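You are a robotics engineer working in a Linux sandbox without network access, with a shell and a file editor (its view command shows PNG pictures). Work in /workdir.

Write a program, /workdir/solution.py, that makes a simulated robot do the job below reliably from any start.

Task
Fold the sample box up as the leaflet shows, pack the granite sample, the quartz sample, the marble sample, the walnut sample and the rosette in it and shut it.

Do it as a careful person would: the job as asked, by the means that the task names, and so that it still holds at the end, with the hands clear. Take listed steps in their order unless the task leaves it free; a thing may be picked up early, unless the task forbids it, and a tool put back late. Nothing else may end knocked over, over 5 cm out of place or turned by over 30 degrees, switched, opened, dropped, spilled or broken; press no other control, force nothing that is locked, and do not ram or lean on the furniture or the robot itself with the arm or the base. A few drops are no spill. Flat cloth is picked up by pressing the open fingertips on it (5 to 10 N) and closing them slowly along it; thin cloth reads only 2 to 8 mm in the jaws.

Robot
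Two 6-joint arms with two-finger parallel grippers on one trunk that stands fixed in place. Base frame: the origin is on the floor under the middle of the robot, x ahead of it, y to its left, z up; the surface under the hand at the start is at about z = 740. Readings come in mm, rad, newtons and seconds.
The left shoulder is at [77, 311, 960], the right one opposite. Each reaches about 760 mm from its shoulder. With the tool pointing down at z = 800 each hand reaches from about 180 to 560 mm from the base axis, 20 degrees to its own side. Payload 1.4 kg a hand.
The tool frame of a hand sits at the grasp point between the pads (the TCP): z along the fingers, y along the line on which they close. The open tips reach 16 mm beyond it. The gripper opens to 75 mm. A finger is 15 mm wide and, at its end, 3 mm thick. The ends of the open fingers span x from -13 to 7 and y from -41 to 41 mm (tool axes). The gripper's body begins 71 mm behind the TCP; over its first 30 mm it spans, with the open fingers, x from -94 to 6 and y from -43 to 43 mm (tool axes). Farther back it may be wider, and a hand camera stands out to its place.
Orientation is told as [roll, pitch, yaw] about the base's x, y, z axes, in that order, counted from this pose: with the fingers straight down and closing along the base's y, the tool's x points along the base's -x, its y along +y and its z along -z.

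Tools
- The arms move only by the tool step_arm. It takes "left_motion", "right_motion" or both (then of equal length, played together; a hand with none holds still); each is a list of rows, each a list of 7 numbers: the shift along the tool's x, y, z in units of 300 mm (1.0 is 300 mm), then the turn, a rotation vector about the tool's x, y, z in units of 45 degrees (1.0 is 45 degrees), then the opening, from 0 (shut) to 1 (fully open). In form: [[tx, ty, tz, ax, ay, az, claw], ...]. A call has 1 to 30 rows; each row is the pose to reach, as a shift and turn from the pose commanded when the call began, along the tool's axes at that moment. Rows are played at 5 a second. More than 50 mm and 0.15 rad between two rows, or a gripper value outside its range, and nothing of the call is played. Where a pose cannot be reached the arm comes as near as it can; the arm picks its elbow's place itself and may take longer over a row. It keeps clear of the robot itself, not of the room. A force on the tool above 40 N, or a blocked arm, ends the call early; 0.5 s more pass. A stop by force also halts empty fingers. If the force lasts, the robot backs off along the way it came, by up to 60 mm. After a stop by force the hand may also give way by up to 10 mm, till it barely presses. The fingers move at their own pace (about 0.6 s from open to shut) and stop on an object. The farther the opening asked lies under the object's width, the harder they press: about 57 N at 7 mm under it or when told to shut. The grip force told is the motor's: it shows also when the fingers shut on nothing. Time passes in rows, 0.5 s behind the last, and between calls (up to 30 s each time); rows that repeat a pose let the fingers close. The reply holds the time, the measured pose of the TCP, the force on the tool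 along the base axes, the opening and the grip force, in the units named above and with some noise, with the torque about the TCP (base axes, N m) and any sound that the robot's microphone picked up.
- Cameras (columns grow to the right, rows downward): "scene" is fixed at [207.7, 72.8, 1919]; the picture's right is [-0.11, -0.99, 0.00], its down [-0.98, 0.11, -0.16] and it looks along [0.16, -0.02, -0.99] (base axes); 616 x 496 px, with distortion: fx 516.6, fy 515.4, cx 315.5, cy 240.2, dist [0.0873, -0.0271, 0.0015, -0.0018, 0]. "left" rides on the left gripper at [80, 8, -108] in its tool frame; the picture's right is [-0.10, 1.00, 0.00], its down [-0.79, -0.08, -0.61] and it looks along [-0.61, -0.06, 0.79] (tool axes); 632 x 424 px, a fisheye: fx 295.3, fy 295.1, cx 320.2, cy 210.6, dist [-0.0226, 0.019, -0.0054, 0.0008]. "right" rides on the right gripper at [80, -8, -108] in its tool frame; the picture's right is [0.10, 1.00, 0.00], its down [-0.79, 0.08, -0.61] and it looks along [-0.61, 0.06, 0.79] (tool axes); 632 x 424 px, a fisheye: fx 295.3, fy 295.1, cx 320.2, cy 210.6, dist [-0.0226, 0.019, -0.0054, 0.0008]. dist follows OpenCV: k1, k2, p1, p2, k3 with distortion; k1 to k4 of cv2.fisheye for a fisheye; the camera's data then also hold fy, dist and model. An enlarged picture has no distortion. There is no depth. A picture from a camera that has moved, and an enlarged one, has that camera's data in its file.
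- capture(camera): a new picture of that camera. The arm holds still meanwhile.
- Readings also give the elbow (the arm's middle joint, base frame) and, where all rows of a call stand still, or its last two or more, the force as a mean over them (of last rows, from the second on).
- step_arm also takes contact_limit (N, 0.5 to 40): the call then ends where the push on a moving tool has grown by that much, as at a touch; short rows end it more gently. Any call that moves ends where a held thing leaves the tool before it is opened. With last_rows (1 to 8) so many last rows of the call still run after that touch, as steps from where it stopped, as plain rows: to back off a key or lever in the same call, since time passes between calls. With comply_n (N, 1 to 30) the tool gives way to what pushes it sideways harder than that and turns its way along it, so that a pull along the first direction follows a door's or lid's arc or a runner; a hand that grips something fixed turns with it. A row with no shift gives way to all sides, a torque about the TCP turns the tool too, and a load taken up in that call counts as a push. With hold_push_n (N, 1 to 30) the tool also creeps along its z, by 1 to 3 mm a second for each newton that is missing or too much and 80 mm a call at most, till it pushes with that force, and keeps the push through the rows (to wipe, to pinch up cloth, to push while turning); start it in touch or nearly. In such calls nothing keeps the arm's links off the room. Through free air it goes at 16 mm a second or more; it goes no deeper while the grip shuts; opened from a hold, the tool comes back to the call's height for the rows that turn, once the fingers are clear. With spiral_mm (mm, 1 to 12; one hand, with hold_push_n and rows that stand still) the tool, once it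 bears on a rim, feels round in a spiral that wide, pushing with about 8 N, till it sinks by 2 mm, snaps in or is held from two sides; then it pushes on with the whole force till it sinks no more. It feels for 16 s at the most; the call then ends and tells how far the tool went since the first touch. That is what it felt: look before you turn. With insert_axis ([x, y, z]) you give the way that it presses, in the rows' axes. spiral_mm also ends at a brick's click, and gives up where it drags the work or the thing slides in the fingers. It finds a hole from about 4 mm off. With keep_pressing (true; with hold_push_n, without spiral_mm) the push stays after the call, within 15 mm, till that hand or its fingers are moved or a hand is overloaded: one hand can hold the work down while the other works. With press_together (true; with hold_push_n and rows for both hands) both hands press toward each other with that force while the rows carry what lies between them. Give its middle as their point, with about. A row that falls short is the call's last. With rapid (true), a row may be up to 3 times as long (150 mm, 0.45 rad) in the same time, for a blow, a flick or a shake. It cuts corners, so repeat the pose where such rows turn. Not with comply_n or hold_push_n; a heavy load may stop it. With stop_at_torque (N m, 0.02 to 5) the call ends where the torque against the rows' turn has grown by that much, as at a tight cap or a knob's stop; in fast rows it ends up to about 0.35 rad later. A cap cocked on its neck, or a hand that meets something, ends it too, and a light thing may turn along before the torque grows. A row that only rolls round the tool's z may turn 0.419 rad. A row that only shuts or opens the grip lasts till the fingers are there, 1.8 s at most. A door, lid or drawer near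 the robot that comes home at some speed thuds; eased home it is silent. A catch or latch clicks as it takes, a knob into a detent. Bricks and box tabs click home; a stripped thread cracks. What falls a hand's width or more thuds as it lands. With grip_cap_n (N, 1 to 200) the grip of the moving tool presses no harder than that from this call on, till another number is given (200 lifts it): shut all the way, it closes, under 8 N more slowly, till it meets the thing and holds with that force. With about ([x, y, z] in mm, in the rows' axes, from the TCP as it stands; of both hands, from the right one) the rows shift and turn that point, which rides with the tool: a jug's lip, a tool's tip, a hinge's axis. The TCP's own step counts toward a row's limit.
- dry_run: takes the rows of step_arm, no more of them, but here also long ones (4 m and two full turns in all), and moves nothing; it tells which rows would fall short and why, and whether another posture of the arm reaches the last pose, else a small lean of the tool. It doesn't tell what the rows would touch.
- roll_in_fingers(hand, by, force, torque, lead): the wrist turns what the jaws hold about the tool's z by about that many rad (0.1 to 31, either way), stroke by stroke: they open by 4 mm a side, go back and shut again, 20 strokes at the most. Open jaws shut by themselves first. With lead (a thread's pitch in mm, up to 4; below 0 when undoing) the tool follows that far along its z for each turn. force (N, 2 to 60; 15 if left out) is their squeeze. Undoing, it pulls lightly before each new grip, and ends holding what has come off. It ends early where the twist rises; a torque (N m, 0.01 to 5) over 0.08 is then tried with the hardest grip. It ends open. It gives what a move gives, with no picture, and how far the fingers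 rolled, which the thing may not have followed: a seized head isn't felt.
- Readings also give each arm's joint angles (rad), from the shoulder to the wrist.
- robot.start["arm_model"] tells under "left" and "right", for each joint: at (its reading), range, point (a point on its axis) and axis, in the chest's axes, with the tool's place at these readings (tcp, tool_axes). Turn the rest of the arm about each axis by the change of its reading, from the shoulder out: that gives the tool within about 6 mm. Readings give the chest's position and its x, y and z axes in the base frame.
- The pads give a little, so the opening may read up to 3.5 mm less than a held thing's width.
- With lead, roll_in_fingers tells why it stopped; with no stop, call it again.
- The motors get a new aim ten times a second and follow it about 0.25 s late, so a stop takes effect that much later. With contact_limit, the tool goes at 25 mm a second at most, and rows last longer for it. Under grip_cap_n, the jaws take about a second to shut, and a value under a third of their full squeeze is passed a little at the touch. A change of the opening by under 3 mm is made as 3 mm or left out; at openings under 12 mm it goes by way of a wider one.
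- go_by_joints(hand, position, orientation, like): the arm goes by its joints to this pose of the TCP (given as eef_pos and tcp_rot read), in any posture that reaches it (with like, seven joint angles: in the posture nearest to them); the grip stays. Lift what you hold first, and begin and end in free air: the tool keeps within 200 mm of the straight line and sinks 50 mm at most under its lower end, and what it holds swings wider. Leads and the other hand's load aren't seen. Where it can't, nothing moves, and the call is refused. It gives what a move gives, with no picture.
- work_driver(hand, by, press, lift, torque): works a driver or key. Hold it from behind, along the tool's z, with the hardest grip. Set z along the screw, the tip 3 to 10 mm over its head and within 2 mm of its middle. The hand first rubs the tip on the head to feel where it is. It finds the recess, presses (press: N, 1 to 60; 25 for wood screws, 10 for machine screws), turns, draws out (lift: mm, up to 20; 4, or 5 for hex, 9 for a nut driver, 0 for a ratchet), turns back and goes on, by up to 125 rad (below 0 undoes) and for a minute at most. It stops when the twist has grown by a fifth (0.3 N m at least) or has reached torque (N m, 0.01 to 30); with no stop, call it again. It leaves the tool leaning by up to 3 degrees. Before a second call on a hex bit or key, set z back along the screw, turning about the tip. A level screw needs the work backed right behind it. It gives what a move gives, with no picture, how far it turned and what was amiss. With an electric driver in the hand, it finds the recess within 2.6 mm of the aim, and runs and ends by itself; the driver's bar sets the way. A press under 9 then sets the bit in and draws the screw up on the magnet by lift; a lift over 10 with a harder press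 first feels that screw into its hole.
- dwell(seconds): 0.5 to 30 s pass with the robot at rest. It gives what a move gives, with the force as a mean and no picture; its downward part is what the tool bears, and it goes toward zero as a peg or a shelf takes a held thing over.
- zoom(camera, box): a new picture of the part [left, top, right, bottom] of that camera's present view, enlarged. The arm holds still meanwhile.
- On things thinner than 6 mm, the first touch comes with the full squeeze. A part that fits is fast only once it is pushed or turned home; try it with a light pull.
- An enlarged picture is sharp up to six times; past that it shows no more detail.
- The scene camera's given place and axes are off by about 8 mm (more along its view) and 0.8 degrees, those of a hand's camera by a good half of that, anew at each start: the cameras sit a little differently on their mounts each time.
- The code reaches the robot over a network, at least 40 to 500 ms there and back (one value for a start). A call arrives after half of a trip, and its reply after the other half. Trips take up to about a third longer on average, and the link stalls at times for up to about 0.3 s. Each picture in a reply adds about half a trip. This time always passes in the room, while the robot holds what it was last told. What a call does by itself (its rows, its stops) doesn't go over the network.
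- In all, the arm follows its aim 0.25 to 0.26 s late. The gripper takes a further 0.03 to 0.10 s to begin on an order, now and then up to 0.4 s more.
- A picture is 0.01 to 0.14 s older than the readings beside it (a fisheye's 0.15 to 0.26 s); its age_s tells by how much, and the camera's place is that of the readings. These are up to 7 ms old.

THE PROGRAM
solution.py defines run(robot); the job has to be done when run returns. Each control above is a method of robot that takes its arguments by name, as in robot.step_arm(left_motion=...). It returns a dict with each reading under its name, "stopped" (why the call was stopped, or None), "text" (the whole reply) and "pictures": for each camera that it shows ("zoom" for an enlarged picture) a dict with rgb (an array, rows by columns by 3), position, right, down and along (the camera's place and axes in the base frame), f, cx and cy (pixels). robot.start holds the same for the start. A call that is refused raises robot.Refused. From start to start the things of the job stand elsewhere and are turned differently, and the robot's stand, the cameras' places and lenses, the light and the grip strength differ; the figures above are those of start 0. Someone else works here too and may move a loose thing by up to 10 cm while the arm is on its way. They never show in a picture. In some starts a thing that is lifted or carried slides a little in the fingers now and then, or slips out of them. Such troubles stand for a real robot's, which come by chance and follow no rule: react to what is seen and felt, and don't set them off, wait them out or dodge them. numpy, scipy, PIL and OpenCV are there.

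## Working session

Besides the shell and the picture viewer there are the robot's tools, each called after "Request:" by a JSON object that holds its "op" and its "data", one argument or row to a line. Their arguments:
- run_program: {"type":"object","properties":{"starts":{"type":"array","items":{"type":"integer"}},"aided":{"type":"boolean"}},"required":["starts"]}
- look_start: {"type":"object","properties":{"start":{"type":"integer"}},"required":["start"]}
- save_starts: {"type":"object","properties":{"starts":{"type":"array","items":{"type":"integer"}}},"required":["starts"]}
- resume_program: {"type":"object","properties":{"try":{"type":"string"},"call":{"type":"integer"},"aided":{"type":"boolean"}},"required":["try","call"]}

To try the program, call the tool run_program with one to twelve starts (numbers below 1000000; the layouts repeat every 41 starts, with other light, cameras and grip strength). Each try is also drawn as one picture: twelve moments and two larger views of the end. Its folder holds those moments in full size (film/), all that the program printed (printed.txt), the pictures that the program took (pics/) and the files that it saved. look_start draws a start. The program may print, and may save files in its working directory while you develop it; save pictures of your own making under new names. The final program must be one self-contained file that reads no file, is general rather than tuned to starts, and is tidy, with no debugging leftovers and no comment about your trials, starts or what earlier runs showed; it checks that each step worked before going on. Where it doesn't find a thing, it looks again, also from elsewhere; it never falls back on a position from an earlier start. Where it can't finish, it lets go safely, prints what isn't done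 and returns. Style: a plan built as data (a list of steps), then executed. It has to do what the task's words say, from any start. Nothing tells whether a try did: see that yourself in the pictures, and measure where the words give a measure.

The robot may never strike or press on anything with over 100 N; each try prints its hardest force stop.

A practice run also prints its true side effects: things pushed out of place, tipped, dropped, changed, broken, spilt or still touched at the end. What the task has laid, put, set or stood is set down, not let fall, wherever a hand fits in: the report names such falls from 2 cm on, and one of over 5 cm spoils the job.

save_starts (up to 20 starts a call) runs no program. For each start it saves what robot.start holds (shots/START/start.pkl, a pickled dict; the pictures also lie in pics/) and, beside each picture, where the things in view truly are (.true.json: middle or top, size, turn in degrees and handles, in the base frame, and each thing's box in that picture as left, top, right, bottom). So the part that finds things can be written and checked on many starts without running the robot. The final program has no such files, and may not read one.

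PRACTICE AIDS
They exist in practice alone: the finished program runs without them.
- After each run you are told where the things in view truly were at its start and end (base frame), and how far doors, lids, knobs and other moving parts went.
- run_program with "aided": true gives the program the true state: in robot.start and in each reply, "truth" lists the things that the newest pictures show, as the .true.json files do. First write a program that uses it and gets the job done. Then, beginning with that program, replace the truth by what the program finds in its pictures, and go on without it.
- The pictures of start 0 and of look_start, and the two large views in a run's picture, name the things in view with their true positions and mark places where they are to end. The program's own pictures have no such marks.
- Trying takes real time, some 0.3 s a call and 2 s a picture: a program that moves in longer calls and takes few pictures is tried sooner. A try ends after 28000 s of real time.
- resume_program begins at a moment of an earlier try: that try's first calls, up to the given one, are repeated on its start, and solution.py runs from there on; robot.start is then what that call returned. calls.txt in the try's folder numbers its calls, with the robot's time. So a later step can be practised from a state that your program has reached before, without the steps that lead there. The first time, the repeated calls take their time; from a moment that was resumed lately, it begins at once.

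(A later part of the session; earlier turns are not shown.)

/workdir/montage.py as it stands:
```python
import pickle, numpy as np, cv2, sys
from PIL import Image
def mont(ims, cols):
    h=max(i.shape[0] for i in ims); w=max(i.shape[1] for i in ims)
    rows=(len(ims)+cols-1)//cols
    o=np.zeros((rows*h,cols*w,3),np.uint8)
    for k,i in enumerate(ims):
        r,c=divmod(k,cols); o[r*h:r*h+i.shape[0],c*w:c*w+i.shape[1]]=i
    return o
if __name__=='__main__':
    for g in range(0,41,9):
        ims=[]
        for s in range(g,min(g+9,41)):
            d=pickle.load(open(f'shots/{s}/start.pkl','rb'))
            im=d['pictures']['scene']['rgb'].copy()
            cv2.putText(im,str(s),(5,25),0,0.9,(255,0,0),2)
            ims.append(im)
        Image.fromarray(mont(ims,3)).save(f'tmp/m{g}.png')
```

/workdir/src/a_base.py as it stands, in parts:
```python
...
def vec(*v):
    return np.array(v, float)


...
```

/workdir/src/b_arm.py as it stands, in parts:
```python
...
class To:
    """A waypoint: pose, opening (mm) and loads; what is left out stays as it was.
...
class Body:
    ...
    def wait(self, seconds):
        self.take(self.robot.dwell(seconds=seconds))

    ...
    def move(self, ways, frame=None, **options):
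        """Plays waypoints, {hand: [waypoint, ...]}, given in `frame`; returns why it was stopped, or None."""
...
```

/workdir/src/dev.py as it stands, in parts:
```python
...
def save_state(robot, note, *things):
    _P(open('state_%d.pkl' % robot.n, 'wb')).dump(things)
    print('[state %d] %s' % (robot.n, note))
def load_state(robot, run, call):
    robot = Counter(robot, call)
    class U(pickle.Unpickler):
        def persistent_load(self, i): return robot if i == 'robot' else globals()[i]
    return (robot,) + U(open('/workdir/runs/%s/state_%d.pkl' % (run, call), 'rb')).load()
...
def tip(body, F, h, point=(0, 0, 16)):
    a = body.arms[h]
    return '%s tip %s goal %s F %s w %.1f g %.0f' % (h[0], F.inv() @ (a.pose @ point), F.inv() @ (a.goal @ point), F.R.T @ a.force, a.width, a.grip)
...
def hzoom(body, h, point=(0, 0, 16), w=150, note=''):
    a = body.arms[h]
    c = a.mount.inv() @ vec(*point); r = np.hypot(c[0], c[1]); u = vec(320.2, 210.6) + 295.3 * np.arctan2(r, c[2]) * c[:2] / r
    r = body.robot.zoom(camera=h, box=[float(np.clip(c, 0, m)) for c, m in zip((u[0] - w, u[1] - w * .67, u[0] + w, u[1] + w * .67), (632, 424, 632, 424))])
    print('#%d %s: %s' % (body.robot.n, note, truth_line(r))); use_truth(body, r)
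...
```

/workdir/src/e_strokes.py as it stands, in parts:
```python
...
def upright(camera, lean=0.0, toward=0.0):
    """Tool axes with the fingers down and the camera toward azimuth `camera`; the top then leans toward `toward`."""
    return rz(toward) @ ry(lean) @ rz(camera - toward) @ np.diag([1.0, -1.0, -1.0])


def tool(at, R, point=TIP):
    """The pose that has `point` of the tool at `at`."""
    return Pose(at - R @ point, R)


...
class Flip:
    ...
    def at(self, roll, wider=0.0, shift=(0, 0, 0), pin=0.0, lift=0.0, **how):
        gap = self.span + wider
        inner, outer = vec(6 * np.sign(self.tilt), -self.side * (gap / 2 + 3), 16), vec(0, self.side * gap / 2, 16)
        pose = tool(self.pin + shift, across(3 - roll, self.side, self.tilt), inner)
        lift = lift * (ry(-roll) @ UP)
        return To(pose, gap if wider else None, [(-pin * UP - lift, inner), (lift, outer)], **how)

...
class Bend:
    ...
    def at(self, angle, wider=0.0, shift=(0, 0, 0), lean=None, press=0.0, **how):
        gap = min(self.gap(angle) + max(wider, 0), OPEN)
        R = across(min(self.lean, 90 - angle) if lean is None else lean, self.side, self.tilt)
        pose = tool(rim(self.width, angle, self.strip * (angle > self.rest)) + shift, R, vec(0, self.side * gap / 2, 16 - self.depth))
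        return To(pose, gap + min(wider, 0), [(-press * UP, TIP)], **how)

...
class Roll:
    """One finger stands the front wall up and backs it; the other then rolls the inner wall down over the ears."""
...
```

```bash
cd /workdir && cat src/dev.py; for i in 14 16 18 20 21; do echo "#### e$i"; cat exp/e$i.py; done; cat mk.sh show.py
```

```text
# ---- development helpers
import pickle, os, time
np.set_printoptions(precision=1, suppress=True, linewidth=200)
SHORT = {'right side': 'RS', 'left side': 'LS', 'right front ear': 'RFE', 'left front ear': 'LFE', 'right back ear': 'RBE', 'left back ear': 'LBE',
         'front wall': 'FW', 'wall top': 'WT', 'inner wall': 'IW', 'back wall': 'BW', 'lid': 'LID', 'lid flap': 'FLAP', 'right lid wing': 'RW', 'left lid wing': 'LW'}
def truth_box(reply):
    for t in reply.get('truth', []):
        if t['name'] == 'sample box':
            return Pose([*t['centre'][:2], TABLE_Z], rz(t['yaw']))
def truth_line(reply):
    o = []
    for t in reply.get('truth', []):
        n = t['name'][11:]
        if t['name'] == 'sample box': o.insert(0, 'box %s y%d t%s' % ([int(c) for c in t['centre']], t['yaw'], t['tilt']))
        elif n in SHORT and abs(t['now']) > 0.6: o.append('%s=%.0f' % (SHORT[n], t['now']))
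    return ' '.join(o)
class Counter:
    def __init__(self, robot, n=0):
        self._r, self.n, self.start, self.Refused = robot, n, robot.start, robot.Refused
    def __getattr__(self, name):
        def call(**kw):
            try:
                r = getattr(self._r, name)(**kw)
            finally:
                self.n += 1
            self.last = r
            odd = [l for l in r['text'].split('\n') if name in ('step_arm', 'go_by_joints') and not l.startswith(('time_s', 'left_', 'right_', 'chest ')) and 'joints allow a turn' not in l]
            if odd or r['stopped']: print('  <%d %s: %s | %s>' % (self.n, name, r['stopped'], ' / '.join(odd)[:400]))
            return r
        return call
class _P(pickle.Pickler):
    def persistent_id(self, o):
        if isinstance(o, Counter): return 'robot'
        if (isinstance(o, type) or callable(o)) and globals().get(getattr(o, '__name__', '')) is o and getattr(o, '__module__', '') == __name__: return o.__name__
def save_state(robot, note, *things):
    _P(open('state_%d.pkl' % robot.n, 'wb')).dump(things)
    print('[state %d] %s' % (robot.n, note))
def load_state(robot, run, call):
    robot = Counter(robot, call)
    class U(pickle.Unpickler):
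        def persistent_load(self, i): return robot if i == 'robot' else globals()[i]
    return (robot,) + U(open('/workdir/runs/%s/state_%d.pkl' % (run, call), 'rb')).load()
def snap(body, note='', size=400, at=(0, 0, 20)):
    v, B = body.scene, body.B
    u = v.project(B @ vec(*at)); w = size * v.focal[0] / np.linalg.norm(B.p - v.pose.p) / 2
    r = body.robot.zoom(camera='scene', box=[float(np.clip(c, 0, m)) for c, m in zip((u[0] - w, u[1] - w * .8, u[0] + w, u[1] + w * .8), (616, 496, 616, 496))])
    print('#%d %s: %s' % (body.robot.n, note, truth_line(r)))
    use_truth(body, r)
    return r
def use_truth(body, r):
    T = {t['name']: t for t in r['truth']}
    body.now = getattr(body, 'now', {})
    body.now.update({n[11:]: t['now'] for n, t in T.items() if 'now' in t})
    if 'sample box' not in T: return
    a, b = [(0, 0)], [T['sample box']['centre'][:2]]
    for n in ('right side', 'left side', 'front wall', 'back wall'):
        if 'sample box ' + n in T: a.append(PANELS[n].crease[:2]); b.append(T['sample box ' + n]['pivot'][:2])
    a, b = np.array(a, float), np.array(b, float)
    yaw = T['sample box']['yaw']
    if len(a) >= 4:
        za, zb = (a - a.mean(0)) @ (1, 1j), (b - b.mean(0)) @ (1, 1j)
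        yaw = yaw + 0.7 * wrap(np.degrees(np.angle((zb * za.conj()).sum())) - yaw)
    p = b.mean(0) - rz(yaw)[:2, :2] @ a.mean(0)
    body.B = getattr(body, 'fix', Pose()) @ on_table(p[0], p[1], yaw)
def tip(body, F, h, point=(0, 0, 16)):
    a = body.arms[h]
    return '%s tip %s goal %s F %s w %.1f g %.0f' % (h[0], F.inv() @ (a.pose @ point), F.inv() @ (a.goal @ point), F.R.T @ a.force, a.width, a.grip)
PARK = {'left': Pose((230, 470, 960), TOOL_DOWN), 'right': Pose((230, -470, 960), TOOL_DOWN)}
def travel(body, hand, goal, gap=None, height=870):
    arm = body.arms[hand]
    lifted = lambda P: arm.solve(P.shifted(UP * max(0, height - P.p[2])))
    return body.move({hand: body.swing(hand, [lifted(arm.goal), lifted(goal), arm.solve(goal)], gap)}, rapid=True)
def park(body, *hands):
    for h in hands or HANDS: travel(body, h, PARK[h])
def dev_calibrate(body, blank):
    shots = []
    park(body)
    for h in HANDS:
        arm = body.arms[h]
        c = blank.p
        az = np.degrees(np.arctan2(c[1] - SHOULDER[h][1], c[0] - 60))
        for roll, pitch, spin, dist in ((0, -5, 0, 300), (-25, -10, 30, 230), (25, -20, 80, 260), (-20, 10, 95, 300), (0, -30, 0, 280), (25, -10, -30, 230), (20, 10, -95, 300), (-25, -20, -80, 260)):
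            R = rz(az) @ rx(roll) @ ry(pitch) @ rz(spin) @ TOOL_DOWN
            best = None
            for k in range(8):
                d = R @ unit([-0.45, 0, 0.89])
                cam = c - d * dist - rz(az) @ vec(20 * k, 0, 0)
                P = Pose(cam - R @ vec(80, 0, -108), R)
                P.p[2] = max(P.p[2], 830)
                if joint_room(arm.solve(P)) > 3: best = P; break
            if best is None: continue
            travel(body, h, best); body.wait(0.5)
            seen, H, n = fit_blank(log_look(body, h, 'cal'), blank)
            if n > 60: shots.append((h, arm.q.copy(), seen, H))
        park(body, h)
    place, miss = calibrate(body.arms, shots, blank)
    print('cal', len(shots), miss, place.p, place.yaw(), [a.offset for a in body.arms.values()])
    return place
def log_look(body, h, note=''):
    v = body.look(h); r = body.robot.last; a = body.arms[h]
    if note != 'cal':
        use_truth(body, r); print('#%d %s %s: %s' % (body.robot.n, h, note, truth_line(r)))
    pickle.dump(dict(picture=r['pictures'][h], pose=(v.pose.p, v.pose.R), q=a.q, width=a.width, hand=h, note=note, truth=r['truth'], now=dict(getattr(body, 'now', {})),
                     B=(body.B.p, body.B.R), tools={k: (b.pose.p, b.pose.R, b.width) for k, b in body.arms.items()}), open('look_%03d.pkl' % body.robot.n, 'wb'))
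    return v
def hzoom(body, h, point=(0, 0, 16), w=150, note=''):
    a = body.arms[h]
    c = a.mount.inv() @ vec(*point); r = np.hypot(c[0], c[1]); u = vec(320.2, 210.6) + 295.3 * np.arctan2(r, c[2]) * c[:2] / r
    r = body.robot.zoom(camera=h, box=[float(np.clip(c, 0, m)) for c, m in zip((u[0] - w, u[1] - w * .67, u[0] + w, u[1] + w * .67), (632, 424, 632, 424))])
    print('#%d %s: %s' % (body.robot.n, note, truth_line(r))); use_truth(body, r)
def room_of(h, frame, keys):
    b, j = balls(h, frame @ Pose.stack([k.pose for k in keys]))
    return np.minimum(j * 2, (outside(b, *CHEST) - BALL_RADII).min(-1)).min(-1), b
def choose(options, other=None):
    """options: (cost, hand, frame, keys, thing)"""
    scored = []
    for cost, h, frame, keys, thing in options:
        r, b = room_of(h, frame, keys)
        if other is not None: r = min(r, apart(b[:, None], other).min() / 2)
        scored.append((min(r, 25) - cost, r, h, thing, b))
    best = max(scored, key=lambda s: s[0])
    print('chose', best[2], best[3] if isinstance(best[3], tuple) else '', 'room %.0f' % best[1])
    return best[2:]
def hold(body, h, places, toward, other=None, press=18):
    holds = [(abs(l - 25) / 5 + abs(t) / 10, Hold(p, c, l, toward + t), (p, c, l, t)) for p in places for c in range(0, 360, 30) for l in (10, 25, 35) for t in (-30, 0, 30)]
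    holds = {k[2]: k for k in holds}
    _, k, b = choose([(c, h, body.B, H.keys(), k) for c, H, k in holds.values()], other)
    H = holds[k][1]
    travel(body, h, body.B @ H.at(80).pose, 0)
    body.move({h: H.land(press)}, body.B, grip_cap_n=200)
    return H
def flip(body, name, width, hands=HANDS, alongs=(-45, 0, 45), behind=4.0, steps=(0, 17, 34), enough=13):
    for attempt in range(4):
        rest = max(body.now[name], 0)
        if rest >= enough: return True
        h, (along, side, tilt), _ = choose([(abs(t) / 2 + abs(a) / 30, h, body.B @ PANELS[name].frame(a), Flip(width, s, t, rest, behind).keys(), (a, s, t)) for h in hands for a in alongs for s in (1, -1) for t in (-15, 0, 15)])
        f, arm = Flip(width, side, tilt, rest, behind), body.arms[h]
        if norm(body.arms[OTHER[h]].goal.p - PARK[OTHER[h]].p) > 30: park(body, OTHER[h])
        if not attempt:
            travel(body, h, body.B @ PANELS[name].frame(along) @ f.land()[0].pose.shifted(40 * UP), f.land()[0].gap)
            log_look(body, h, 'hover')
        H = body.B @ PANELS[name].frame(along)
        body.move({h: f.land()}, H, grip_cap_n=200)
        body.move({h: [To(gap=0)]}, grip_cap_n=f.SQUEEZE)
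        off = f.span - 1 - arm.width
        print('set', tip(body, H, h), 'off %.1f' % off)
        f.pin[0] += np.clip(off, -6, 6); f.span -= np.clip(off, -6, 6)
        for k, (a, b) in enumerate(zip(steps, steps[1:])):
            body.move({h: f.roll(a, b)}, H, grip_cap_n=f.SQUEEZE + (k + 1) % 2)
            print('   ', b, tip(body, H, h), 'give', GIVE * joint_torques(h, arm.q, arm.push))
        body.move({h: f.leave()}, H, grip_cap_n=200)
        log_look(body, h, 'flipped')
    return body.now[name] >= enough
def bend(body, name, width, hands=HANDS, alongs=(-45, 0, 45), holds=(), shots=True, strip=0.0):
    rest = body.now[name]
    h, (along, side, tilt, lean), _ = choose([(abs(t) / 3 + abs(a) / 30 + abs(l - 15) / 2, h, body.B @ PANELS[name].frame(a), Bend(width, s, t, rest, l, strip).keys(), (a, s, t, l)) for h in hands for a in alongs for s in (1, -1) for t in (-15, 0, 15, 30) for l in (15, 8)])
    f, arm = Bend(width, side, tilt, rest, lean, strip), body.arms[h]
    if norm(body.arms[OTHER[h]].goal.p - PARK[OTHER[h]].p) > 30: park(body, OTHER[h])
    H = body.B @ PANELS[name].frame(along)
    travel(body, h, H @ f.fork()[0].pose, f.fork()[0].gap, 820)
    body.move({h: f.fork() + f.bend() + [To(rows=2)]}, H, grip_cap_n=200)
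    print('over', tip(body, H, h))
    if shots: hzoom(body, h, note='over')
    for t in holds: body.wait(t)
    body.move({h: f.leave()}, H)
    log_look(body, h, 'bent')
def carry(body, goal, names=('right side', 'left side'), hands=HANDS):
    B = body.B
    opts = []
    for name in names:
        rest = body.now[name]
        if rest < 40: continue
        for h in hands:
            for a in (-45, 0, 45):
                for s in (1, -1):
                    for t in (-15, 0, 15, 30):
                        for l in (20, 0, -15):
                            f = Bend(51.3, s, t, rest, l); F = PANELS[name].frame(a)
                            ks = [k.placed(b @ F) for b in (B, B.towards(goal, 0.5), goal) for k in (f.at(90 - f.lean), f.at(90 - f.lean, 0, (0, 0, 40)))]
                            opts.append((abs(t) / 3 + abs(a) / 30 + abs(l - 20) / 6, h, Pose(), ks, (name, a, s, t, l)))
    h, (name, a, s, t, l), _ = choose(opts)
    if norm(body.arms[OTHER[h]].goal.p - PARK[OTHER[h]].p) > 30: park(body, OTHER[h])
    f = Bend(51.3, s, t, body.now[name], l); F = PANELS[name].frame(a); g = 90 - f.lean
    travel(body, h, B @ F @ f.fork()[0].pose, f.fork()[0].gap + 12, 820)
    way = [k.placed(B @ F) for k in f.fork() + [f.at(g, -2, rows=2), f.at(g, -3)]]
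    way += [f.at(g, -3, (0, 0, 2)).placed(B.towards(goal, k / 4) @ F) for k in range(5)]
    way += [k.placed(goal @ F) for k in (f.at(g, -3, rows=2), f.at(f.rest, rows=4), f.at(f.rest, 24, (8, 0, 0), rows=2), f.at(f.rest, 24, (8, 0, 45)))]
    body.move({h: way}, grip_cap_n=200)
    log_look(body, h, 'carried'); print('  box', body.B.p, body.B.yaw(), 'wanted', goal.p, goal.yaw())
def twist(body, side, end, hands=HANDS):
    name = side + ' side'; F = body.B @ PANELS[name].frame(); e = SIDES[side] * (1 if end == 'back' else -1); rest = body.now[name]
    h, (s, t, w), _ = choose([(abs(t) / 3 + abs(w - 80) / 5, h, F, Twist(e, s, t, w, rest).keys(), (s, t, w)) for h in hands for s in (1, -1) for t in (-15, 0, 15) for w in (70, 80, 90)])
    if norm(body.arms[OTHER[h]].goal.p - PARK[OTHER[h]].p) > 30: park(body, OTHER[h])
    f = Twist(e, s, t, w, rest)
    travel(body, h, F @ f.fork()[0].pose, 40, 840)
    log_look(body, h, 'hover')
    body.move({h: f.fork() + f.turn()}, F, grip_cap_n=200)
    hzoom(body, h, note='twisted')
    body.move({h: f.leave()}, F)
    log_look(body, h, side + ' ' + end + ' ear')
#### e14
def run(robot):
    robot, body = load_state(robot, '036_start39', 141)
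    F = body.B @ PANELS['front wall'].frame()
    h, (s, t), b = choose([(abs(t) / 3, 'left', F, Raise(s, t).keys(), (s, t)) for s in (1, -1) for t in (-15, 0, 15)])
    r = Raise(s, t, body.now['inner wall'])
    H = hold(body, 'right', [(x, y) for x in (-20, 0, 20) for y in (35, 50)], 90, other=b)
    log_look(body, 'right', 'holding'); print(tip(body, body.B, 'right'))
    B = body.B; F = B @ PANELS['front wall'].frame()
    travel(body, h, F @ r.fork()[0].pose, 36)
    body.move({h: r.fork() + r.lift()[:5]}, F, grip_cap_n=200)
    print(tip(body, B, h)); hzoom(body, h, w=200)
    body.move({h: r.lift()[5:]}, F)
    print(tip(body, B, h)); hzoom(body, h, w=200)
    body.move({h: r.leave()}, F)
    log_look(body, h, 'raised')
    save_state(robot, 'raised', body)
    f = Roll(s, t, body.now['front wall']); B = body.B
    P = lambda: print(tip(body, B, h, (0, s * body.arms[h].width / 2, 16)))
    for name, way in (('land', f.land()), ('stand', f.stand()), ('100', f.over((75, 85, 100))), ('130', f.over((115, 130))), ('160', f.over((145, 160))), ('180', f.over((170, 180)))):
        body.move({h: way}, B)
        P(); hzoom(body, h, w=200, note=name)
        save_state(robot, name, body)
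#### e16
def right_side(body, h, name, other, press=0):
    rest = body.now[name]
    _, (a, s, t), _ = choose([(abs(t) / 3 + abs(a) / 30, h, body.B @ PANELS[name].frame(a), [Bend(51.3, s, t, rest, 10).at(x) for x in (rest, 93)], (a, s, t)) for a in (-45, 0, 45) for s in (1, -1) for t in (-15, 0, 15, 30)], other)
    f = Bend(51.3, s, t, rest, 10); F = body.B @ PANELS[name].frame(a)
    travel(body, h, F @ f.fork()[0].pose, 34, 850)
    body.move({h: [f.at(rest, 26, (3, 0, 30)), f.at(rest, 26, (0, 0, 0), speed=80), f.at(80, rows=3), f.at(80, -3), f.at(95, -3, press=press, rows=4), To(rows=3)]}, F, grip_cap_n=200)
    return f, F
def run(robot):
    robot, body = load_state(robot, '039_start39', 166)
    h, s, t = 'left', 1, 0
    B = body.B; arm = body.arms[h]
    P = lambda: print(tip(body, B, h, (0, s * body.arms[h].width / 2, 16)))
    f = Roll(s, t, 50, lean=65)
    body.move({h: [f.at(-84, 44, 65, 60, back=(4, 0), rows=2), f.at(-84, 44, 65, 23, back=(4, 0), rows=4), f.at(-84, 44, 65, 23, back=(6, -3), lead=(0, -10), rows=4)]}, B)
    P(); hzoom(body, h, w=200, note='beak')
    other = balls(h, Pose.stack([arm.goal]))[0]
    r = body.arms['right']
    body.move({'right': [To(r.goal, loads=[]), To(r.goal.shifted(80 * UP))]})
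    P(); hzoom(body, h, w=200, note='alone')
    save_state(robot, 'alone', body)
    g, F = right_side(body, 'right', 'left side', other)
    log_look(body, 'right', 'A pinched')
    body.move({'right': [g.at(90, 30, rows=3), g.at(90, 30, (0, 0, 40))]}, F)
    log_look(body, 'right', 'A free')
    save_state(robot, 'A', body)
    g, F = right_side(body, 'right', 'right side', other, 12)
    log_look(body, 'right', 'B pinched')
    P(); hzoom(body, h, w=200, note='B')
    save_state(robot, 'B', body)
#### e18
def right_side(body, h, name, other, press=0, alongs=(-45, 0, 45)):
    rest = body.now[name]
    _, (a, s, t), _ = choose([(abs(t) / 3 + abs(a) / 30, h, body.B @ PANELS[name].frame(a), [Bend(51.3, s, t, rest, 10).at(x) for x in (rest, 93)], (a, s, t)) for a in alongs for s in (1, -1) for t in (-15, 0, 15, 30)], other)
    f = Bend(51.3, s, t, rest, 10); F = body.B @ PANELS[name].frame(a)
    travel(body, h, F @ f.at(rest, 30, (14, 0, 35)).pose, 38, 850)
    for way in ([f.at(rest, 30, (12, 0, 0), speed=80)], [f.at(80, rows=3), f.at(80, -3), f.at(95, -3, press=press, rows=4), To(rows=3)]):
        body.move({h: way}, F, grip_cap_n=200); print('   ', tip(body, F, h))
    return f, F
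def run(robot):
    robot, body = load_state(robot, '040_start39', 170)
    h, s, t = 'left', 1, 0
    B = body.B; arm = body.arms[h]
    P = lambda: print(tip(body, B, h, (0, s * body.arms[h].width / 2, 16)))
    f = Roll(s, t, 50, lean=65)
    other = balls(h, Pose.stack([arm.goal]))[0]
    body.move({h: [f.at(-84, 44, 65, 23, back=(7, -5), lead=(0, -15), rows=4)]}, B); P()
    g, F = right_side(body, 'right', 'left side', other)
    body.move({h: [f.at(-84, 44, 65, 23, back=(13, -8), lead=(0, -17), rows=4)]}, B); P()
    log_look(body, 'right', 'A pinched')
    body.move({'right': [g.at(90, 40, (20, 0, 0), rows=3), g.at(90, 40, (20, 0, 40))]}, F)
    log_look(body, 'right', 'A free')
    g, F = right_side(body, 'right', 'right side', other, 8)
    log_look(body, 'right', 'B pinched')
    P(); hzoom(body, h, w=200, note='B')
    save_state(robot, 'B', body)
    for lean, gap, back, lead in ((48, 32, (12, -8), (0, -8)), (32, 33, (12, -8), (0, -6)), (18, 25, (10, -8), (0, -4)), (8, 16, (8, -8), (0, -4)), (0, 9, (4, -8), (0, -6)), (-4, 5, (0, -6), (0, -8))):
        body.move({h: [f.at(-83, 34, lean, gap, back=back, lead=lead, rows=4)]}, B, grip_cap_n=200)
        P(); hzoom(body, h, w=200, note='%d' % lean)
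        save_state(robot, '', body)
#### e20
def run(robot):
    robot, body = load_state(robot, '042_start39', 183)
    h, s, t = 'left', 1, 0
    B = body.B; arm = body.arms[h]
    P = lambda: print(tip(body, B, h, (0, s * body.arms[h].width / 2, 16)))
    f = Roll(s, t, 50, lean=65)
    for z, lean, gap, order, back, lead, cap in ((25, 60, 40, 40, (6, -3), (0, -3), 200), (21, 52, 36, 36, (5, -5), (0, -6), 200), (22, 42, 29, 28, (4, -5), (0, -12), 200), (24, 32, 24, 0, (2, -5), (0, -16), 40),
                                      (26, 22, 19, 0, (0, -5), (0, -20), 41), (28, 12, 14, 0, (0, -5), (0, -22), 40), (30, 2, 10, 0, (0, -5), (0, -22), 41)):
        w = f.at(-83, z, lean, gap, back=back, lead=lead, rows=3); w.gap = order
        body.move({h: [w]}, B, grip_cap_n=cap)
        P(); hzoom(body, h, w=150, note='%d' % lean)
        save_state(robot, '', body)
    body.move({h: [To(gap=40, loads=[], rows=3)]}, grip_cap_n=200)
    P(); hzoom(body, h, w=120, note='open')
#### e21
def run(robot):
    robot, body = load_state(robot, '044_start39', 197)
    h, s, t = 'left', 1, 0
    B = body.B; arm = body.arms[h]; r = body.arms['right']
    P = lambda: print(tip(body, B, h, (0, s * body.arms[h].width / 2, 16)), '|', tip(body, B, 'right'))
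    f = Roll(s, t, 50, lean=65)
    body.move({h: [f.at(-83, 28, 6, 12, back=(0, -4), lead=(0, -4), rows=3)]}, B, grip_cap_n=200)
    body.move({'right': [To(gap=36, loads=[], rows=3), To(r.goal.shifted(60 * UP))]})
    P(); hzoom(body, h, w=150, note='loose')
    other = balls(h, Pose.stack([arm.goal]))[0]
    def press(x, cam, lean, toward, height, n=0, **how):
        R = upright(cam, lean, toward); c = vec(0, -4.5 * np.sign(R[2, 1]), 7)
        return To(tool(vec(x, -76, 57 + height), R, c), 0, [(n * vec(0, 0.2, -1), c)], **how)
    _, k, _ = choose([(abs(l - 55) / 3 + abs(t - 90) / 5, 'right', B, [press(x, t + c, l, t, z) for z in (0, 25)], (x, t + c, l, t)) for x in (-70, 50, 70) for c in (90, -90) for l in (50, 55, 62) for t in (70, 90, 110)], other)
    travel(body, 'right', B @ press(*k, 40).pose.shifted(vec(0, 50, 0)), 0, 840)
    body.move({'right': [press(*k, 20), press(*k, 0, speed=60)]}, B)
    P(); hzoom(body, 'right', w=150, note='touch')
    save_state(robot, '', body)
    for n in (10, 20, 30):
        body.move({'right': [press(*k, -2, n, rows=3), To(rows=3)]}, B)
        P(); hzoom(body, 'right', w=150, note='%d' % n)
    save_state(robot, '', body)
    body.move({'right': [press(*k, 0), press(*k, 25)]}, B)
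    body.move({h: [To(gap=40, loads=[], rows=3)]})
    P(); hzoom(body, h, w=120, note='open')
#!/bin/bash
cd /workdir; cat src/[a-z]_*.py src/dev.py "$1" > solution.py; python3 -c "import solution"
import sys,glob,os
from montage import *
run=glob.glob(f'runs/{sys.argv[1]}*')[0]; cols=int(sys.argv[2]); scale=float(sys.argv[3])
allp=sorted(glob.glob(f'{run}/pics/*.png'))
calls=[l.split()[0] for l in open(f'{run}/calls.txt') if l.split()[-1] in ('capture','zoom')]
name=dict(zip(allp[::-1],calls[::-1])); by={c:f for f,c in name.items()}
a=sys.argv[4:]
if a and a[0].isdigit(): fs=[by[n] for n in a]
elif a and a[0][0]=='-': fs=allp[int(a[0]):]
elif a: fs=sorted(glob.glob(f'{run}/'+a[0]))
else: fs=[f for f in allp if not os.path.basename(f).startswith('000')]
ims=[]
for f in fs:
    im=cv2.resize(np.array(Image.open(f).convert('RGB')),None,fx=scale,fy=scale,interpolation=cv2.INTER_AREA)
    cv2.putText(im,name.get(f,os.path.basename(f)[:-4]),(3,16),0,0.55,(255,0,0),2); ims.append(im)
Image.fromarray(mont(ims,cols)).save('tmp/a.png'); print(len(ims))
```

```bash
cd /workdir && cat runs/045_start39/printed.txt | cut -c1-330; cat runs/044_start39/printed.txt | cut -c1-300; python3 show.py 045 3 0.6; ls start0 start0/pics; cat shots/39/pics/*scene*.true.json | head -c 5000
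```

```text
l tip [ -0.8 -86.2  12.7] goal [  0.1 -83.3  28. ] F [1.2 0.2 2.2] w 12.4 g 5 | r tip [94.  43.4 88.3] goal [95.1 43.2 88.7] F [-0.5  1.2 -2.8] w 35.6 g 0
#200 loose: box [376, -77, 742] y-165 t0 FW=90 IW=122 WT=51 RFE=90 RS=92 LS=88
chose right (50, -20, 62, 70) room 2
l tip [ -0.6 -87.   12.7] goal [  0.1 -83.3  28. ] F [0.6 2.6 0.8] w 12.4 g 4 | r tip [ 45.4 -86.   58.4] goal [ 46.6 -85.4  56.7] F [3.  0.8 3.2] w 0.0 g 41
#203 touch: box [375, -76, 742] y-165 t0 FW=90 IW=122 WT=52 RFE=90 RS=92 LS=88
[state 203] 
l tip [ -0.6 -87.1  12.7] goal [  0.1 -83.2  28. ] F [-0.5  2.7 -0.4] w 12.2 g 4 | r tip [ 44.7 -83.6  55.6] goal [ 46.6 -85.4  54.7] F [ 0.9 -1.6 12.2] w 0.0 g 41
#205 10: box [375, -75, 742] y-165 t0 FW=90 IW=122 WT=53 RFE=90 RS=90 LS=88
  <206 step_arm: stopped in row 4 (left hand): the held thing left the tool; the commanded pose is now the measured one | stopped in row 4 (left hand): the held thing left the tool; the commanded pose is now the measured one>
l tip [ -0.9 -85.   13.2] goal [  0.1 -83.2  28. ] F [ 0.  -0.6 -0.2] w 12.2 g 4 | r tip [ 45.9 -87.7  64.4] goal [ 45.9 -87.7  64.4] F [-0.  -0.4 -0.5] w 0.0 g 42
#207 20: box [376, -76, 742] y-165 t0 FW=90 IW=119 WT=56 RFE=90 RS=88 LS=88
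  <208 step_arm: stopped in row 5 (left hand): the held thing left the tool; the commanded pose is now the measured one | right hand out of reach, approached as far as the arm can: row 4 (row 4: the arm would meet the robot's body; short by 4.0 mm and 0.017 rad) / stopped in row 5 (left hand): the held thing left the tool; the c
l tip [ -0.5 -84.7  13.1] goal [  0.1 -83.2  28. ] F [-0.2  1.1  0.8] w 12.2 g 3 | r tip [ 45.6 -87.2  63.8] goal [ 45.6 -87.2  63.8] F [-0.3 -0.7 -1. ] w 0.0 g 42
#209 30: box [376, -76, 742] y-165 t0 FW=90 IW=119 WT=56 RFE=90 RS=88 LS=88
[state 209] 
l tip [ -3.2 -84.6  29.6] goal [  0.1 -97.   26.5] F [-4.4  6.  -2. ] w 39.8 g 1 | r tip [ 50.4 -81.2  69.8] goal [ 46.6 -85.4  81.7] F [-0.7  0.3 -1.1] w 0.0 g 42
#212 open: box [378, -77, 743] y-166 t1 IW=92 WT=38 FW=86 RFE=89 RS=86 LS=86
l tip [ -0.3 -80.8  23.4] goal [  0. -83.  25.] F [ 0.8 -3.6  1.6] w 39.8 g 2
#185 60: box [375, -78, 741] y-166 t0 WT=4 FW=90 IW=93 RS=92 LFE=92 RFE=90 LS=79
[state 185] 
l tip [ -0.5 -81.6  23.6] goal [  0.  -83.5  20.4] F [-0.4 -5.4  6.9] w 37.4 g 3
#187 52: box [375, -79, 741] y-166 t0 WT=5 FW=90 IW=97 RS=92 LFE=92 RFE=90 LS=80
[state 187] 
l tip [  1.5 -82.7  26.2] goal [  0.1 -83.1  22. ] F [-1.2 -5.4 15.2] w 29.0 g 11
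#189 42: box [375, -79, 741] y-166 t0 WT=8 FW=90 IW=108 RS=92 LFE=90 RFE=90 LS=82
[state 189] 
l tip [  3.6 -85.   28.1] goal [  0.1 -82.6  24.2] F [-1.5 -4.3 23.9] w 22.9 g 27
#191 32: box [375, -79, 741] y-166 t0 WT=14 IW=114 FW=90 RS=92 LFE=90 RFE=90 LS=83
[state 191] 
l tip [  5.2 -87.7  25.6] goal [  0.1 -82.6  26.2] F [-0.4 -1.3 25.6] w 17.9 g 32
#193 22: box [375, -79, 741] y-166 t0 WT=22 IW=120 FW=90 RS=92 LFE=90 RFE=90 LS=85
[state 193] 
l tip [  4.1 -87.7  25.6] goal [  0.1 -82.8  28. ] F [ 2.  -1.3 27. ] w 13.4 g 28
#195 12: box [375, -79, 741] y-166 t0 WT=36 IW=124 FW=90 RS=92 LFE=90 RFE=90 LS=86
[state 195] 
l tip [  1.1 -84.1  28.8] goal [  0.1 -82.3  30. ] F [ 0.4 -0.3 27.9] w 8.4 g 53
#197 2: box [375, -79, 741] y-165 t0 WT=53 IW=124 FW=91 RS=92 LFE=90 RFE=90 LS=87
[state 197] 
l tip [ -0.4 -92.8  19.9] goal [  0.1 -98.5  29.4] F [ 1.4 -1.3 -1.4] w 40.6 g 1
#199 open: box [377, -75, 742] y-165 t0 IW=107 FW=88 WT=37 RS=92 RFE=90 LFE=89 LS=86
7
start0:
pics

start0/pics:
000_left.json
000_left.png
000_right.json
000_right.png
000_scene.json
000_scene.png
{"time_s": 0.0, "things": [{"name": "sample box", "centre": [420.0, -113.0, 741.0], "size": [193.0, 163.0, 3.0], "yaw": -165.0, "tilt": 0, "foot_top_z": [740.0, 743.0], "box": [301, 242, 427, 336]}, {"name": "granite sample", "centre": [377.0, 186.0, 750.0], "size": [50.0, 50.0, 20.0], "yaw": 70.0, "tilt": 0, "foot_top_z": [740.0, 760.0], "box": [295, 180, 320, 201]}, {"name": "sample box inside", "top": [420.0, -114.0, 743.0], "size": [166.0, 126.0], "yaw": -165.0}, {"name": "quartz sample", "centre": [477.0, 130.0, 750.0], "size": [50.0, 50.0, 20.0], "yaw": -102.0, "tilt": 0, "foot_top_z": [740.0, 760.0], "box": [344, 188, 367, 209]}, {"name": "marble sample", "centre": [259.0, 308.0, 750.0], "size": [50.0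, 50.0, 20.0], "yaw": 135.0, "tilt": 0, "foot_top_z": [740.0, 760.0], "box": [235, 154, 263, 178]}, {"name": "walnut sample", "centre": [607.0, 226.0, 749.0], "size": [70.0, 45.0, 19.0], "yaw": -94.0, "tilt": 0, "foot_top_z": [740.0, 759.0], "box": [382, 151, 408, 176]}, {"name": "rosette", "centre": [506.0, 245.0, 750.0], "size": [56.0, 56.0, 20.0], "yaw": -142.0, "tilt": 0, "foot_top_z": [740.0, 759.0], "box": [337, 153, 369, 179]}, {"name": "sample box right front ear", "centre": [275.0, -39.0, 741.0], "handles": [[273.0, -16.0, 741.0]], "moves": "turns", "axis": [0.97, 0.25, 0.0], "pivot": [281.0, -68.0, 741.0], "now": -0.0, "shut_open": [90.0, 0.0], "box": [272, 258, 300, 286]}, {"name": "sample box inner wall", "centre": [378.0, 47.0, 741.0], "handles": [[374.0, 63.0, 741.0]], "moves": "turns", "axis": [0.97, 0.25, 0.0], "pivot": [385.0, 22.0, 741.0], "now": -0.0, "shut_open": [90.0, 0.0], "box": [281, 213, 365, 256]}, {"name": "sample box right side", "centre": [301.0, -143.0, 741.0], "moves": "turns", "axis": [-0.25, 0.97, 0.0], "pivot": [326.0, -137.0, 741.0], "now": 0.0, "shut_open": [90.0, 0.0], "box": [279, 277, 341, 347]}, {"name": "sample box front wall", "centre": [393.0, -9.0, 741.0], "moves": "turns", "axis": [0.97, 0.25, 0.0], "pivot": [399.0, -34.0, 741.0], "now": -0.0, "shut_open": [90.0, 0.0], "box": [290, 226, 380, 276]}, {"name": "sample box wall top", "centre": [386.0, 19.0, 741.0], "moves": "turns", "axis": [0.97, 0.25, 0.0], "pivot": [386.0, 16.0, 741.0], "now": -0.0, "shut_open": [90.0, 0.0], "box": [290, 226, 367, 259]}, {"name": "sample box left front ear", "centre": [511.0, 22.0, 741.0], "handles": [[495.0, 42.0, 741.0]], "moves": "turns", "axis": [0.97, 0.25, 0.0], "pivot": [519.0, -6.0, 741.0], "now": -0.0, "shut_open": [90.0, 0.0], "box":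 [368, 219, 401, 243]}, {"name": "sample box right back ear", "centre": [328.0, -246.0, 741.0], "handles": [[338.0, -267.0, 741.0]], "moves": "turns", "axis": [-0.97, -0.25, 0.0], "pivot": [320.0, -219.0, 741.0], "now": 0.0, "shut_open": [90.0, 0.0], "box": [318, 335, 356, 370]}, {"name": "sample box back wall", "centre": [447.0, -216.0, 741.0], "moves": "turns", "axis": [-0.97, -0.25, 0.0], "pivot": [440.0, -192.0, 741.0], "now": -0.0, "shut_open": [90.0, 0.0], "box": [341, 295, 444, 359]}, {"name": "sample box left side", "centre": [538.0, -82.0, 741.0], "moves": "turns", "axis": [0.25, -0.97, 0.0], "pivot": [513.0, -88.0, 741.0], "now": 0.0, "shut_open": [90.0, 0.0], "box": [382, 235, 448, 295]}]}
```

View /workdir/tmp/a.png

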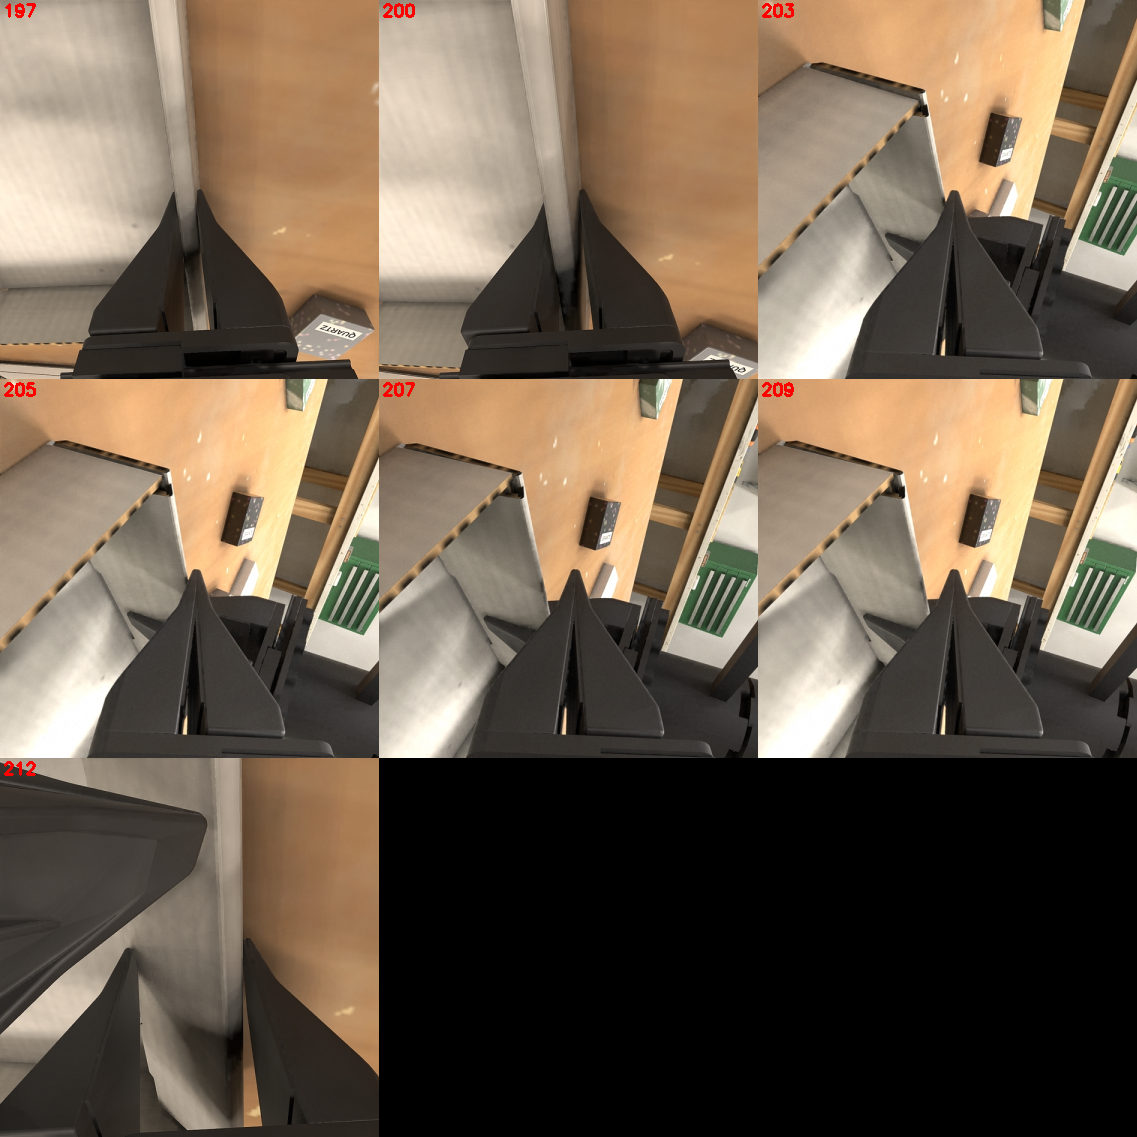

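```bash
cd /workdir && for r in 033 034 035 037 038 039 040 042 043; do echo "== $r"; grep -h '^#' runs/${r}_start39/printed.txt | sed -e 's/box \[[^]]*\] //' | cut -c1-130; done
```

```text
== 033
#115 right carried: y-176 t0 RS=72 RFE=64 LFE=59 LS=71
#120 left hover: y-176 t0
#122 landed: y-176 t0 LFE=59
#124 10: y-176 t0 LFE=59 RFE=64
#126 50: y-176 t0 LFE=59 RFE=64
== 034
#122 landed: y-176 t0 LFE=59 RFE=64
#124 10: y-176 t3 LID=1 FW=2 BW=2 LFE=59 RFE=64
#126 50: y-176 t0 LFE=59 RFE=64
== 035
#94 right carried: y-172 t0 LS=72 RS=71
#97 left hover: y-172 t0 RS=71 LS=72
#103 left flipped: y-172 t0 IW=10 WT=-1 LS=72 RS=71
#109 left flipped: y-172 t0 IW=17 LS=72 RS=71
#113 over: y-169 t0 IW=127 WT=8 RS=70 LS=72
#116 left bent: y-170 t0 IW=74 WT=1 RS=70 LS=72
#119 right hover: y-170 t0 RS=70 IW=74 WT=1 LS=72
#123 twisted: y-178 t0 RFE=102 RS=89 FW=1 IW=74 WT=1 LS=72
#125 right right front ear: y-179 t0 RFE=56 RS=72 IW=74 FW=1 WT=1 LS=72
#128 left hover: y-179 t0 IW=74 LS=72 FW=1 WT=1 RFE=56 RS=72
#132 twisted: y-160 t0 LFE=90 FW=1 IW=74 WT=1 LS=90 RFE=56 RS=72
#134 left left front ear: y-159 t0 LFE=49 IW=64 WT=-1 LS=72 RFE=56 RS=72
== 037
#144 right holding: y-166 t0 RS=72 LS=72 RFE=56 LFE=49 WT=-1
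#147 : y-166 t0 IW=69 LFE=49 RFE=56 RS=72 LS=72
#149 [(8, 59.5), (16, 59.5)]: y-166 t0 IW=70 WT=1 FW=12 LFE=49 RFE=56 RS=72 LS=72
#151 [(24, 59), (32, 59)]: y-166 t0 IW=101 FW=4 WT=4 LFE=49 RFE=56 RS=72 LS=72
#153 [(40, 58, 1), (48, 57, 1)]: y-166 t0 IW=106 FW=8 WT=5 LFE=56 RFE=56 RS=72 LS=70
#155 [(56, 55, 1), (64, 52, 1)]: y-166 t0 IW=118 FW=8 WT=6 LFE=68 RFE=68 RS=72 LS=69
#157 [(72, 48, 1, 3), (80, 45, 1, 3)]: y-166 t0 LFE=49 IW=74 RS=72 RFE=56 LS=69
#159 [(90, 43, 0, 4)]: y-166 t0 RS=72 LFE=49 LS=69 RFE=56 IW=74
== 038
#144 right holding: y-166 t0 LS=72 RS=72 LFE=49 RFE=56
#147 : y-166 t1 IW=63 WT=1 BW=1 FW=27 LFE=51 RFE=56 LS=68 RS=72
#149 : y-166 t1 IW=45 BW=1 FW=62 LFE=73 RFE=74 LS=60 RS=62
#151 left raised: y-166 t0 IW=62 LS=60 FW=31 LFE=49 RFE=56 RS=62
#153 land: y-166 t0 IW=62 FW=31 LFE=49 RFE=56 LS=60 RS=62
#155 stand: y-165 t0 IW=69 WT=-4 FW=78 LFE=87 RFE=86 LS=61 RS=63
#157 100: y-165 t0 IW=100 WT=-8 FW=71 LFE=95 RFE=95 LS=69 RS=69
#159 130: y-165 t0 IW=101 WT=-8 FW=84 LFE=117 RFE=117 LS=73 RS=73
#161 160: y-165 t0 IW=101 WT=-8 FW=90 LFE=126 RFE=126 LS=77 RS=77
#163 180: y-165 t0 IW=101 WT=-8 FW=88 LFE=125 RFE=125 LS=76 RS=76
== 039
#164 left released: y-165 t0 IW=75 FW=49 LS=69 LFE=73 RFE=73 RS=69
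#166 stand: y-165 t0 IW=67 FW=86 LFE=94 RFE=94 LS=67 RS=67
#168 touch: y-165 t0 IW=64 WT=-1 FW=92 LFE=102 RFE=102 LS=68 RS=68
#170 press 2: y-165 t0 IW=64 FW=96 LFE=110 RFE=110 LS=70 RS=70
#172 press 5: y-165 t0 IW=66 WT=2 FW=97 LFE=112 RFE=112 LS=70 RS=70
#174 press 10: y-165 t0 IW=67 WT=3 FW=97 LFE=115 RFE=115 LS=71 RS=71
#176 press 15: y-165 t0 IW=70 WT=4 FW=96 LFE=116 RFE=116 LS=72 RS=72
== 040
#168 beak: y-165 t0 IW=64 FW=90 LFE=98 RFE=98 LS=68 RS=68
#170 alone: y-165 t0 IW=66 FW=90 LFE=99 RFE=99 LS=68 RS=68
#173 right A pinched: y-165 t0 LS=92 FW=89 IW=70 LFE=90 RFE=100 RS=69
#175 right A free: y-165 t0 FW=88 IW=71 LS=76 LFE=89 RFE=99 RS=69
#178 right B pinched: y-167 t0 IW=75 RS=72 FW=54 RFE=75 LFE=76 LS=72
#179 B: y-167 t0 IW=75 RS=72 FW=54 RFE=75 LFE=75 LS=72
== 042
#176 right A pinched: y-166 t0 LS=92 FW=90 IW=74 LFE=90 RFE=103 RS=70
#178 right A free: y-166 t0 FW=90 IW=75 LS=77 LFE=90 RFE=104 RS=71
#182 right B pinched: y-166 t0 WT=2 FW=90 IW=94 RS=92 LFE=90 RFE=90 LS=78
#183 B: y-166 t0 WT=2 FW=90 IW=94 RS=92 LFE=90 RFE=90 LS=79
#185 48: y-166 t0 WT=6 FW=90 IW=98 RS=92 LFE=91 RFE=90 LS=80
#187 32: y-166 t0 WT=9 IW=104 FW=90 RS=92 LFE=91 RFE=90 LS=81
#189 18: y-166 t0 WT=10 IW=114 FW=90 RS=92 LFE=90 RFE=90 LS=83
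#191 8: y-166 t0 WT=20 IW=118 FW=90 RS=92 LFE=90 RFE=90 LS=84
#193 0: y-166 t0 WT=37 IW=125 FW=90 RS=92 LFE=90 RFE=90 LS=87
#195 -4: y-166 t0 WT=47 IW=125 FW=91 RS=92 LFE=90 RFE=90 LS=87
== 043
#197 0: y-165 t0 WT=55 IW=124 FW=91 RS=92 LFE=90 RFE=90 LS=88
#199 -8: y-165 t0 WT=59 IW=121 FW=90 RS=92 LFE=90 RFE=90 LS=88
#201 -16: y-167 t0 WT=59 IW=120 FW=90 RS=92 LFE=90 RFE=90 LS=88
#203 -24: y-169 t1 WT=59 IW=120 FW=90 RS=92 LFE=90 RFE=90 BW=1 LS=88
#205 0: y-167 t0 FW=90 IW=120 WT=59 RS=92 LFE=90 RFE=90 BW=-1 LS=88
#207 open: y-167 t1 IW=110 FW=89 WT=48 RS=92 RFE=90 LFE=90 LS=87
```

```bash
cd /workdir && cat > exp/e22.py <<'EOF'
def run(robot):
    robot, body = load_state(robot, '045_start39', 203)
    h, s, t = 'left', 1, 0
    B = body.B; arm = body.arms[h]; r = body.arms['right']
    P = lambda: print(tip(body, B, h, (0, -s * body.arms[h].width / 2, 16)), '|', tip(body, B, 'right'))
    f = Roll(s, t, 50, lean=65)
    def press(x, cam, lean, toward, height, n=0, **how):
        R = upright(cam, lean, toward); c = vec(0, -4.5 * np.sign(R[2, 1]), 7)
        return To(tool(vec(x, -74, 57 + height), R, c), 0, [(n * vec(0, 0.25, -1), c)], **how)
    k = (40, -20, 58, 72)
    body.move({'right': [press(*k, -2, 12, rows=3), To(rows=2)]}, B)
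    body.move({h: [f.at(-72 - 34, 16, 0, 34, lead=(-7, 0), rows=4), To(rows=2)]}, B)
    P(); hzoom(body, h, w=150, note='pushing')
    for n in (20, 28, 34):
        body.move({'right': [press(*k, -3, n, rows=3), To(rows=3)]}, B)
        P(); hzoom(body, h, w=150, note='%d' % n)
        print(body.robot.last['text'][-200:])
    body.wait(10)
    P(); hzoom(body, 'right', w=150, note='held')
    save_state(robot, '', body)
    body.move({'right': [press(*k, 0), press(*k, 25)]}, B)
    P(); hzoom(body, h, w=120, note='unpressed')
    body.move({h: [f.at(-72 - 20, 16, 0, 60, rows=4), To(rows=2)]}, B)
    P(); hzoom(body, h, w=120, note='open')
EOF
./mk.sh exp/e22.py
```

```text
(no output)
```

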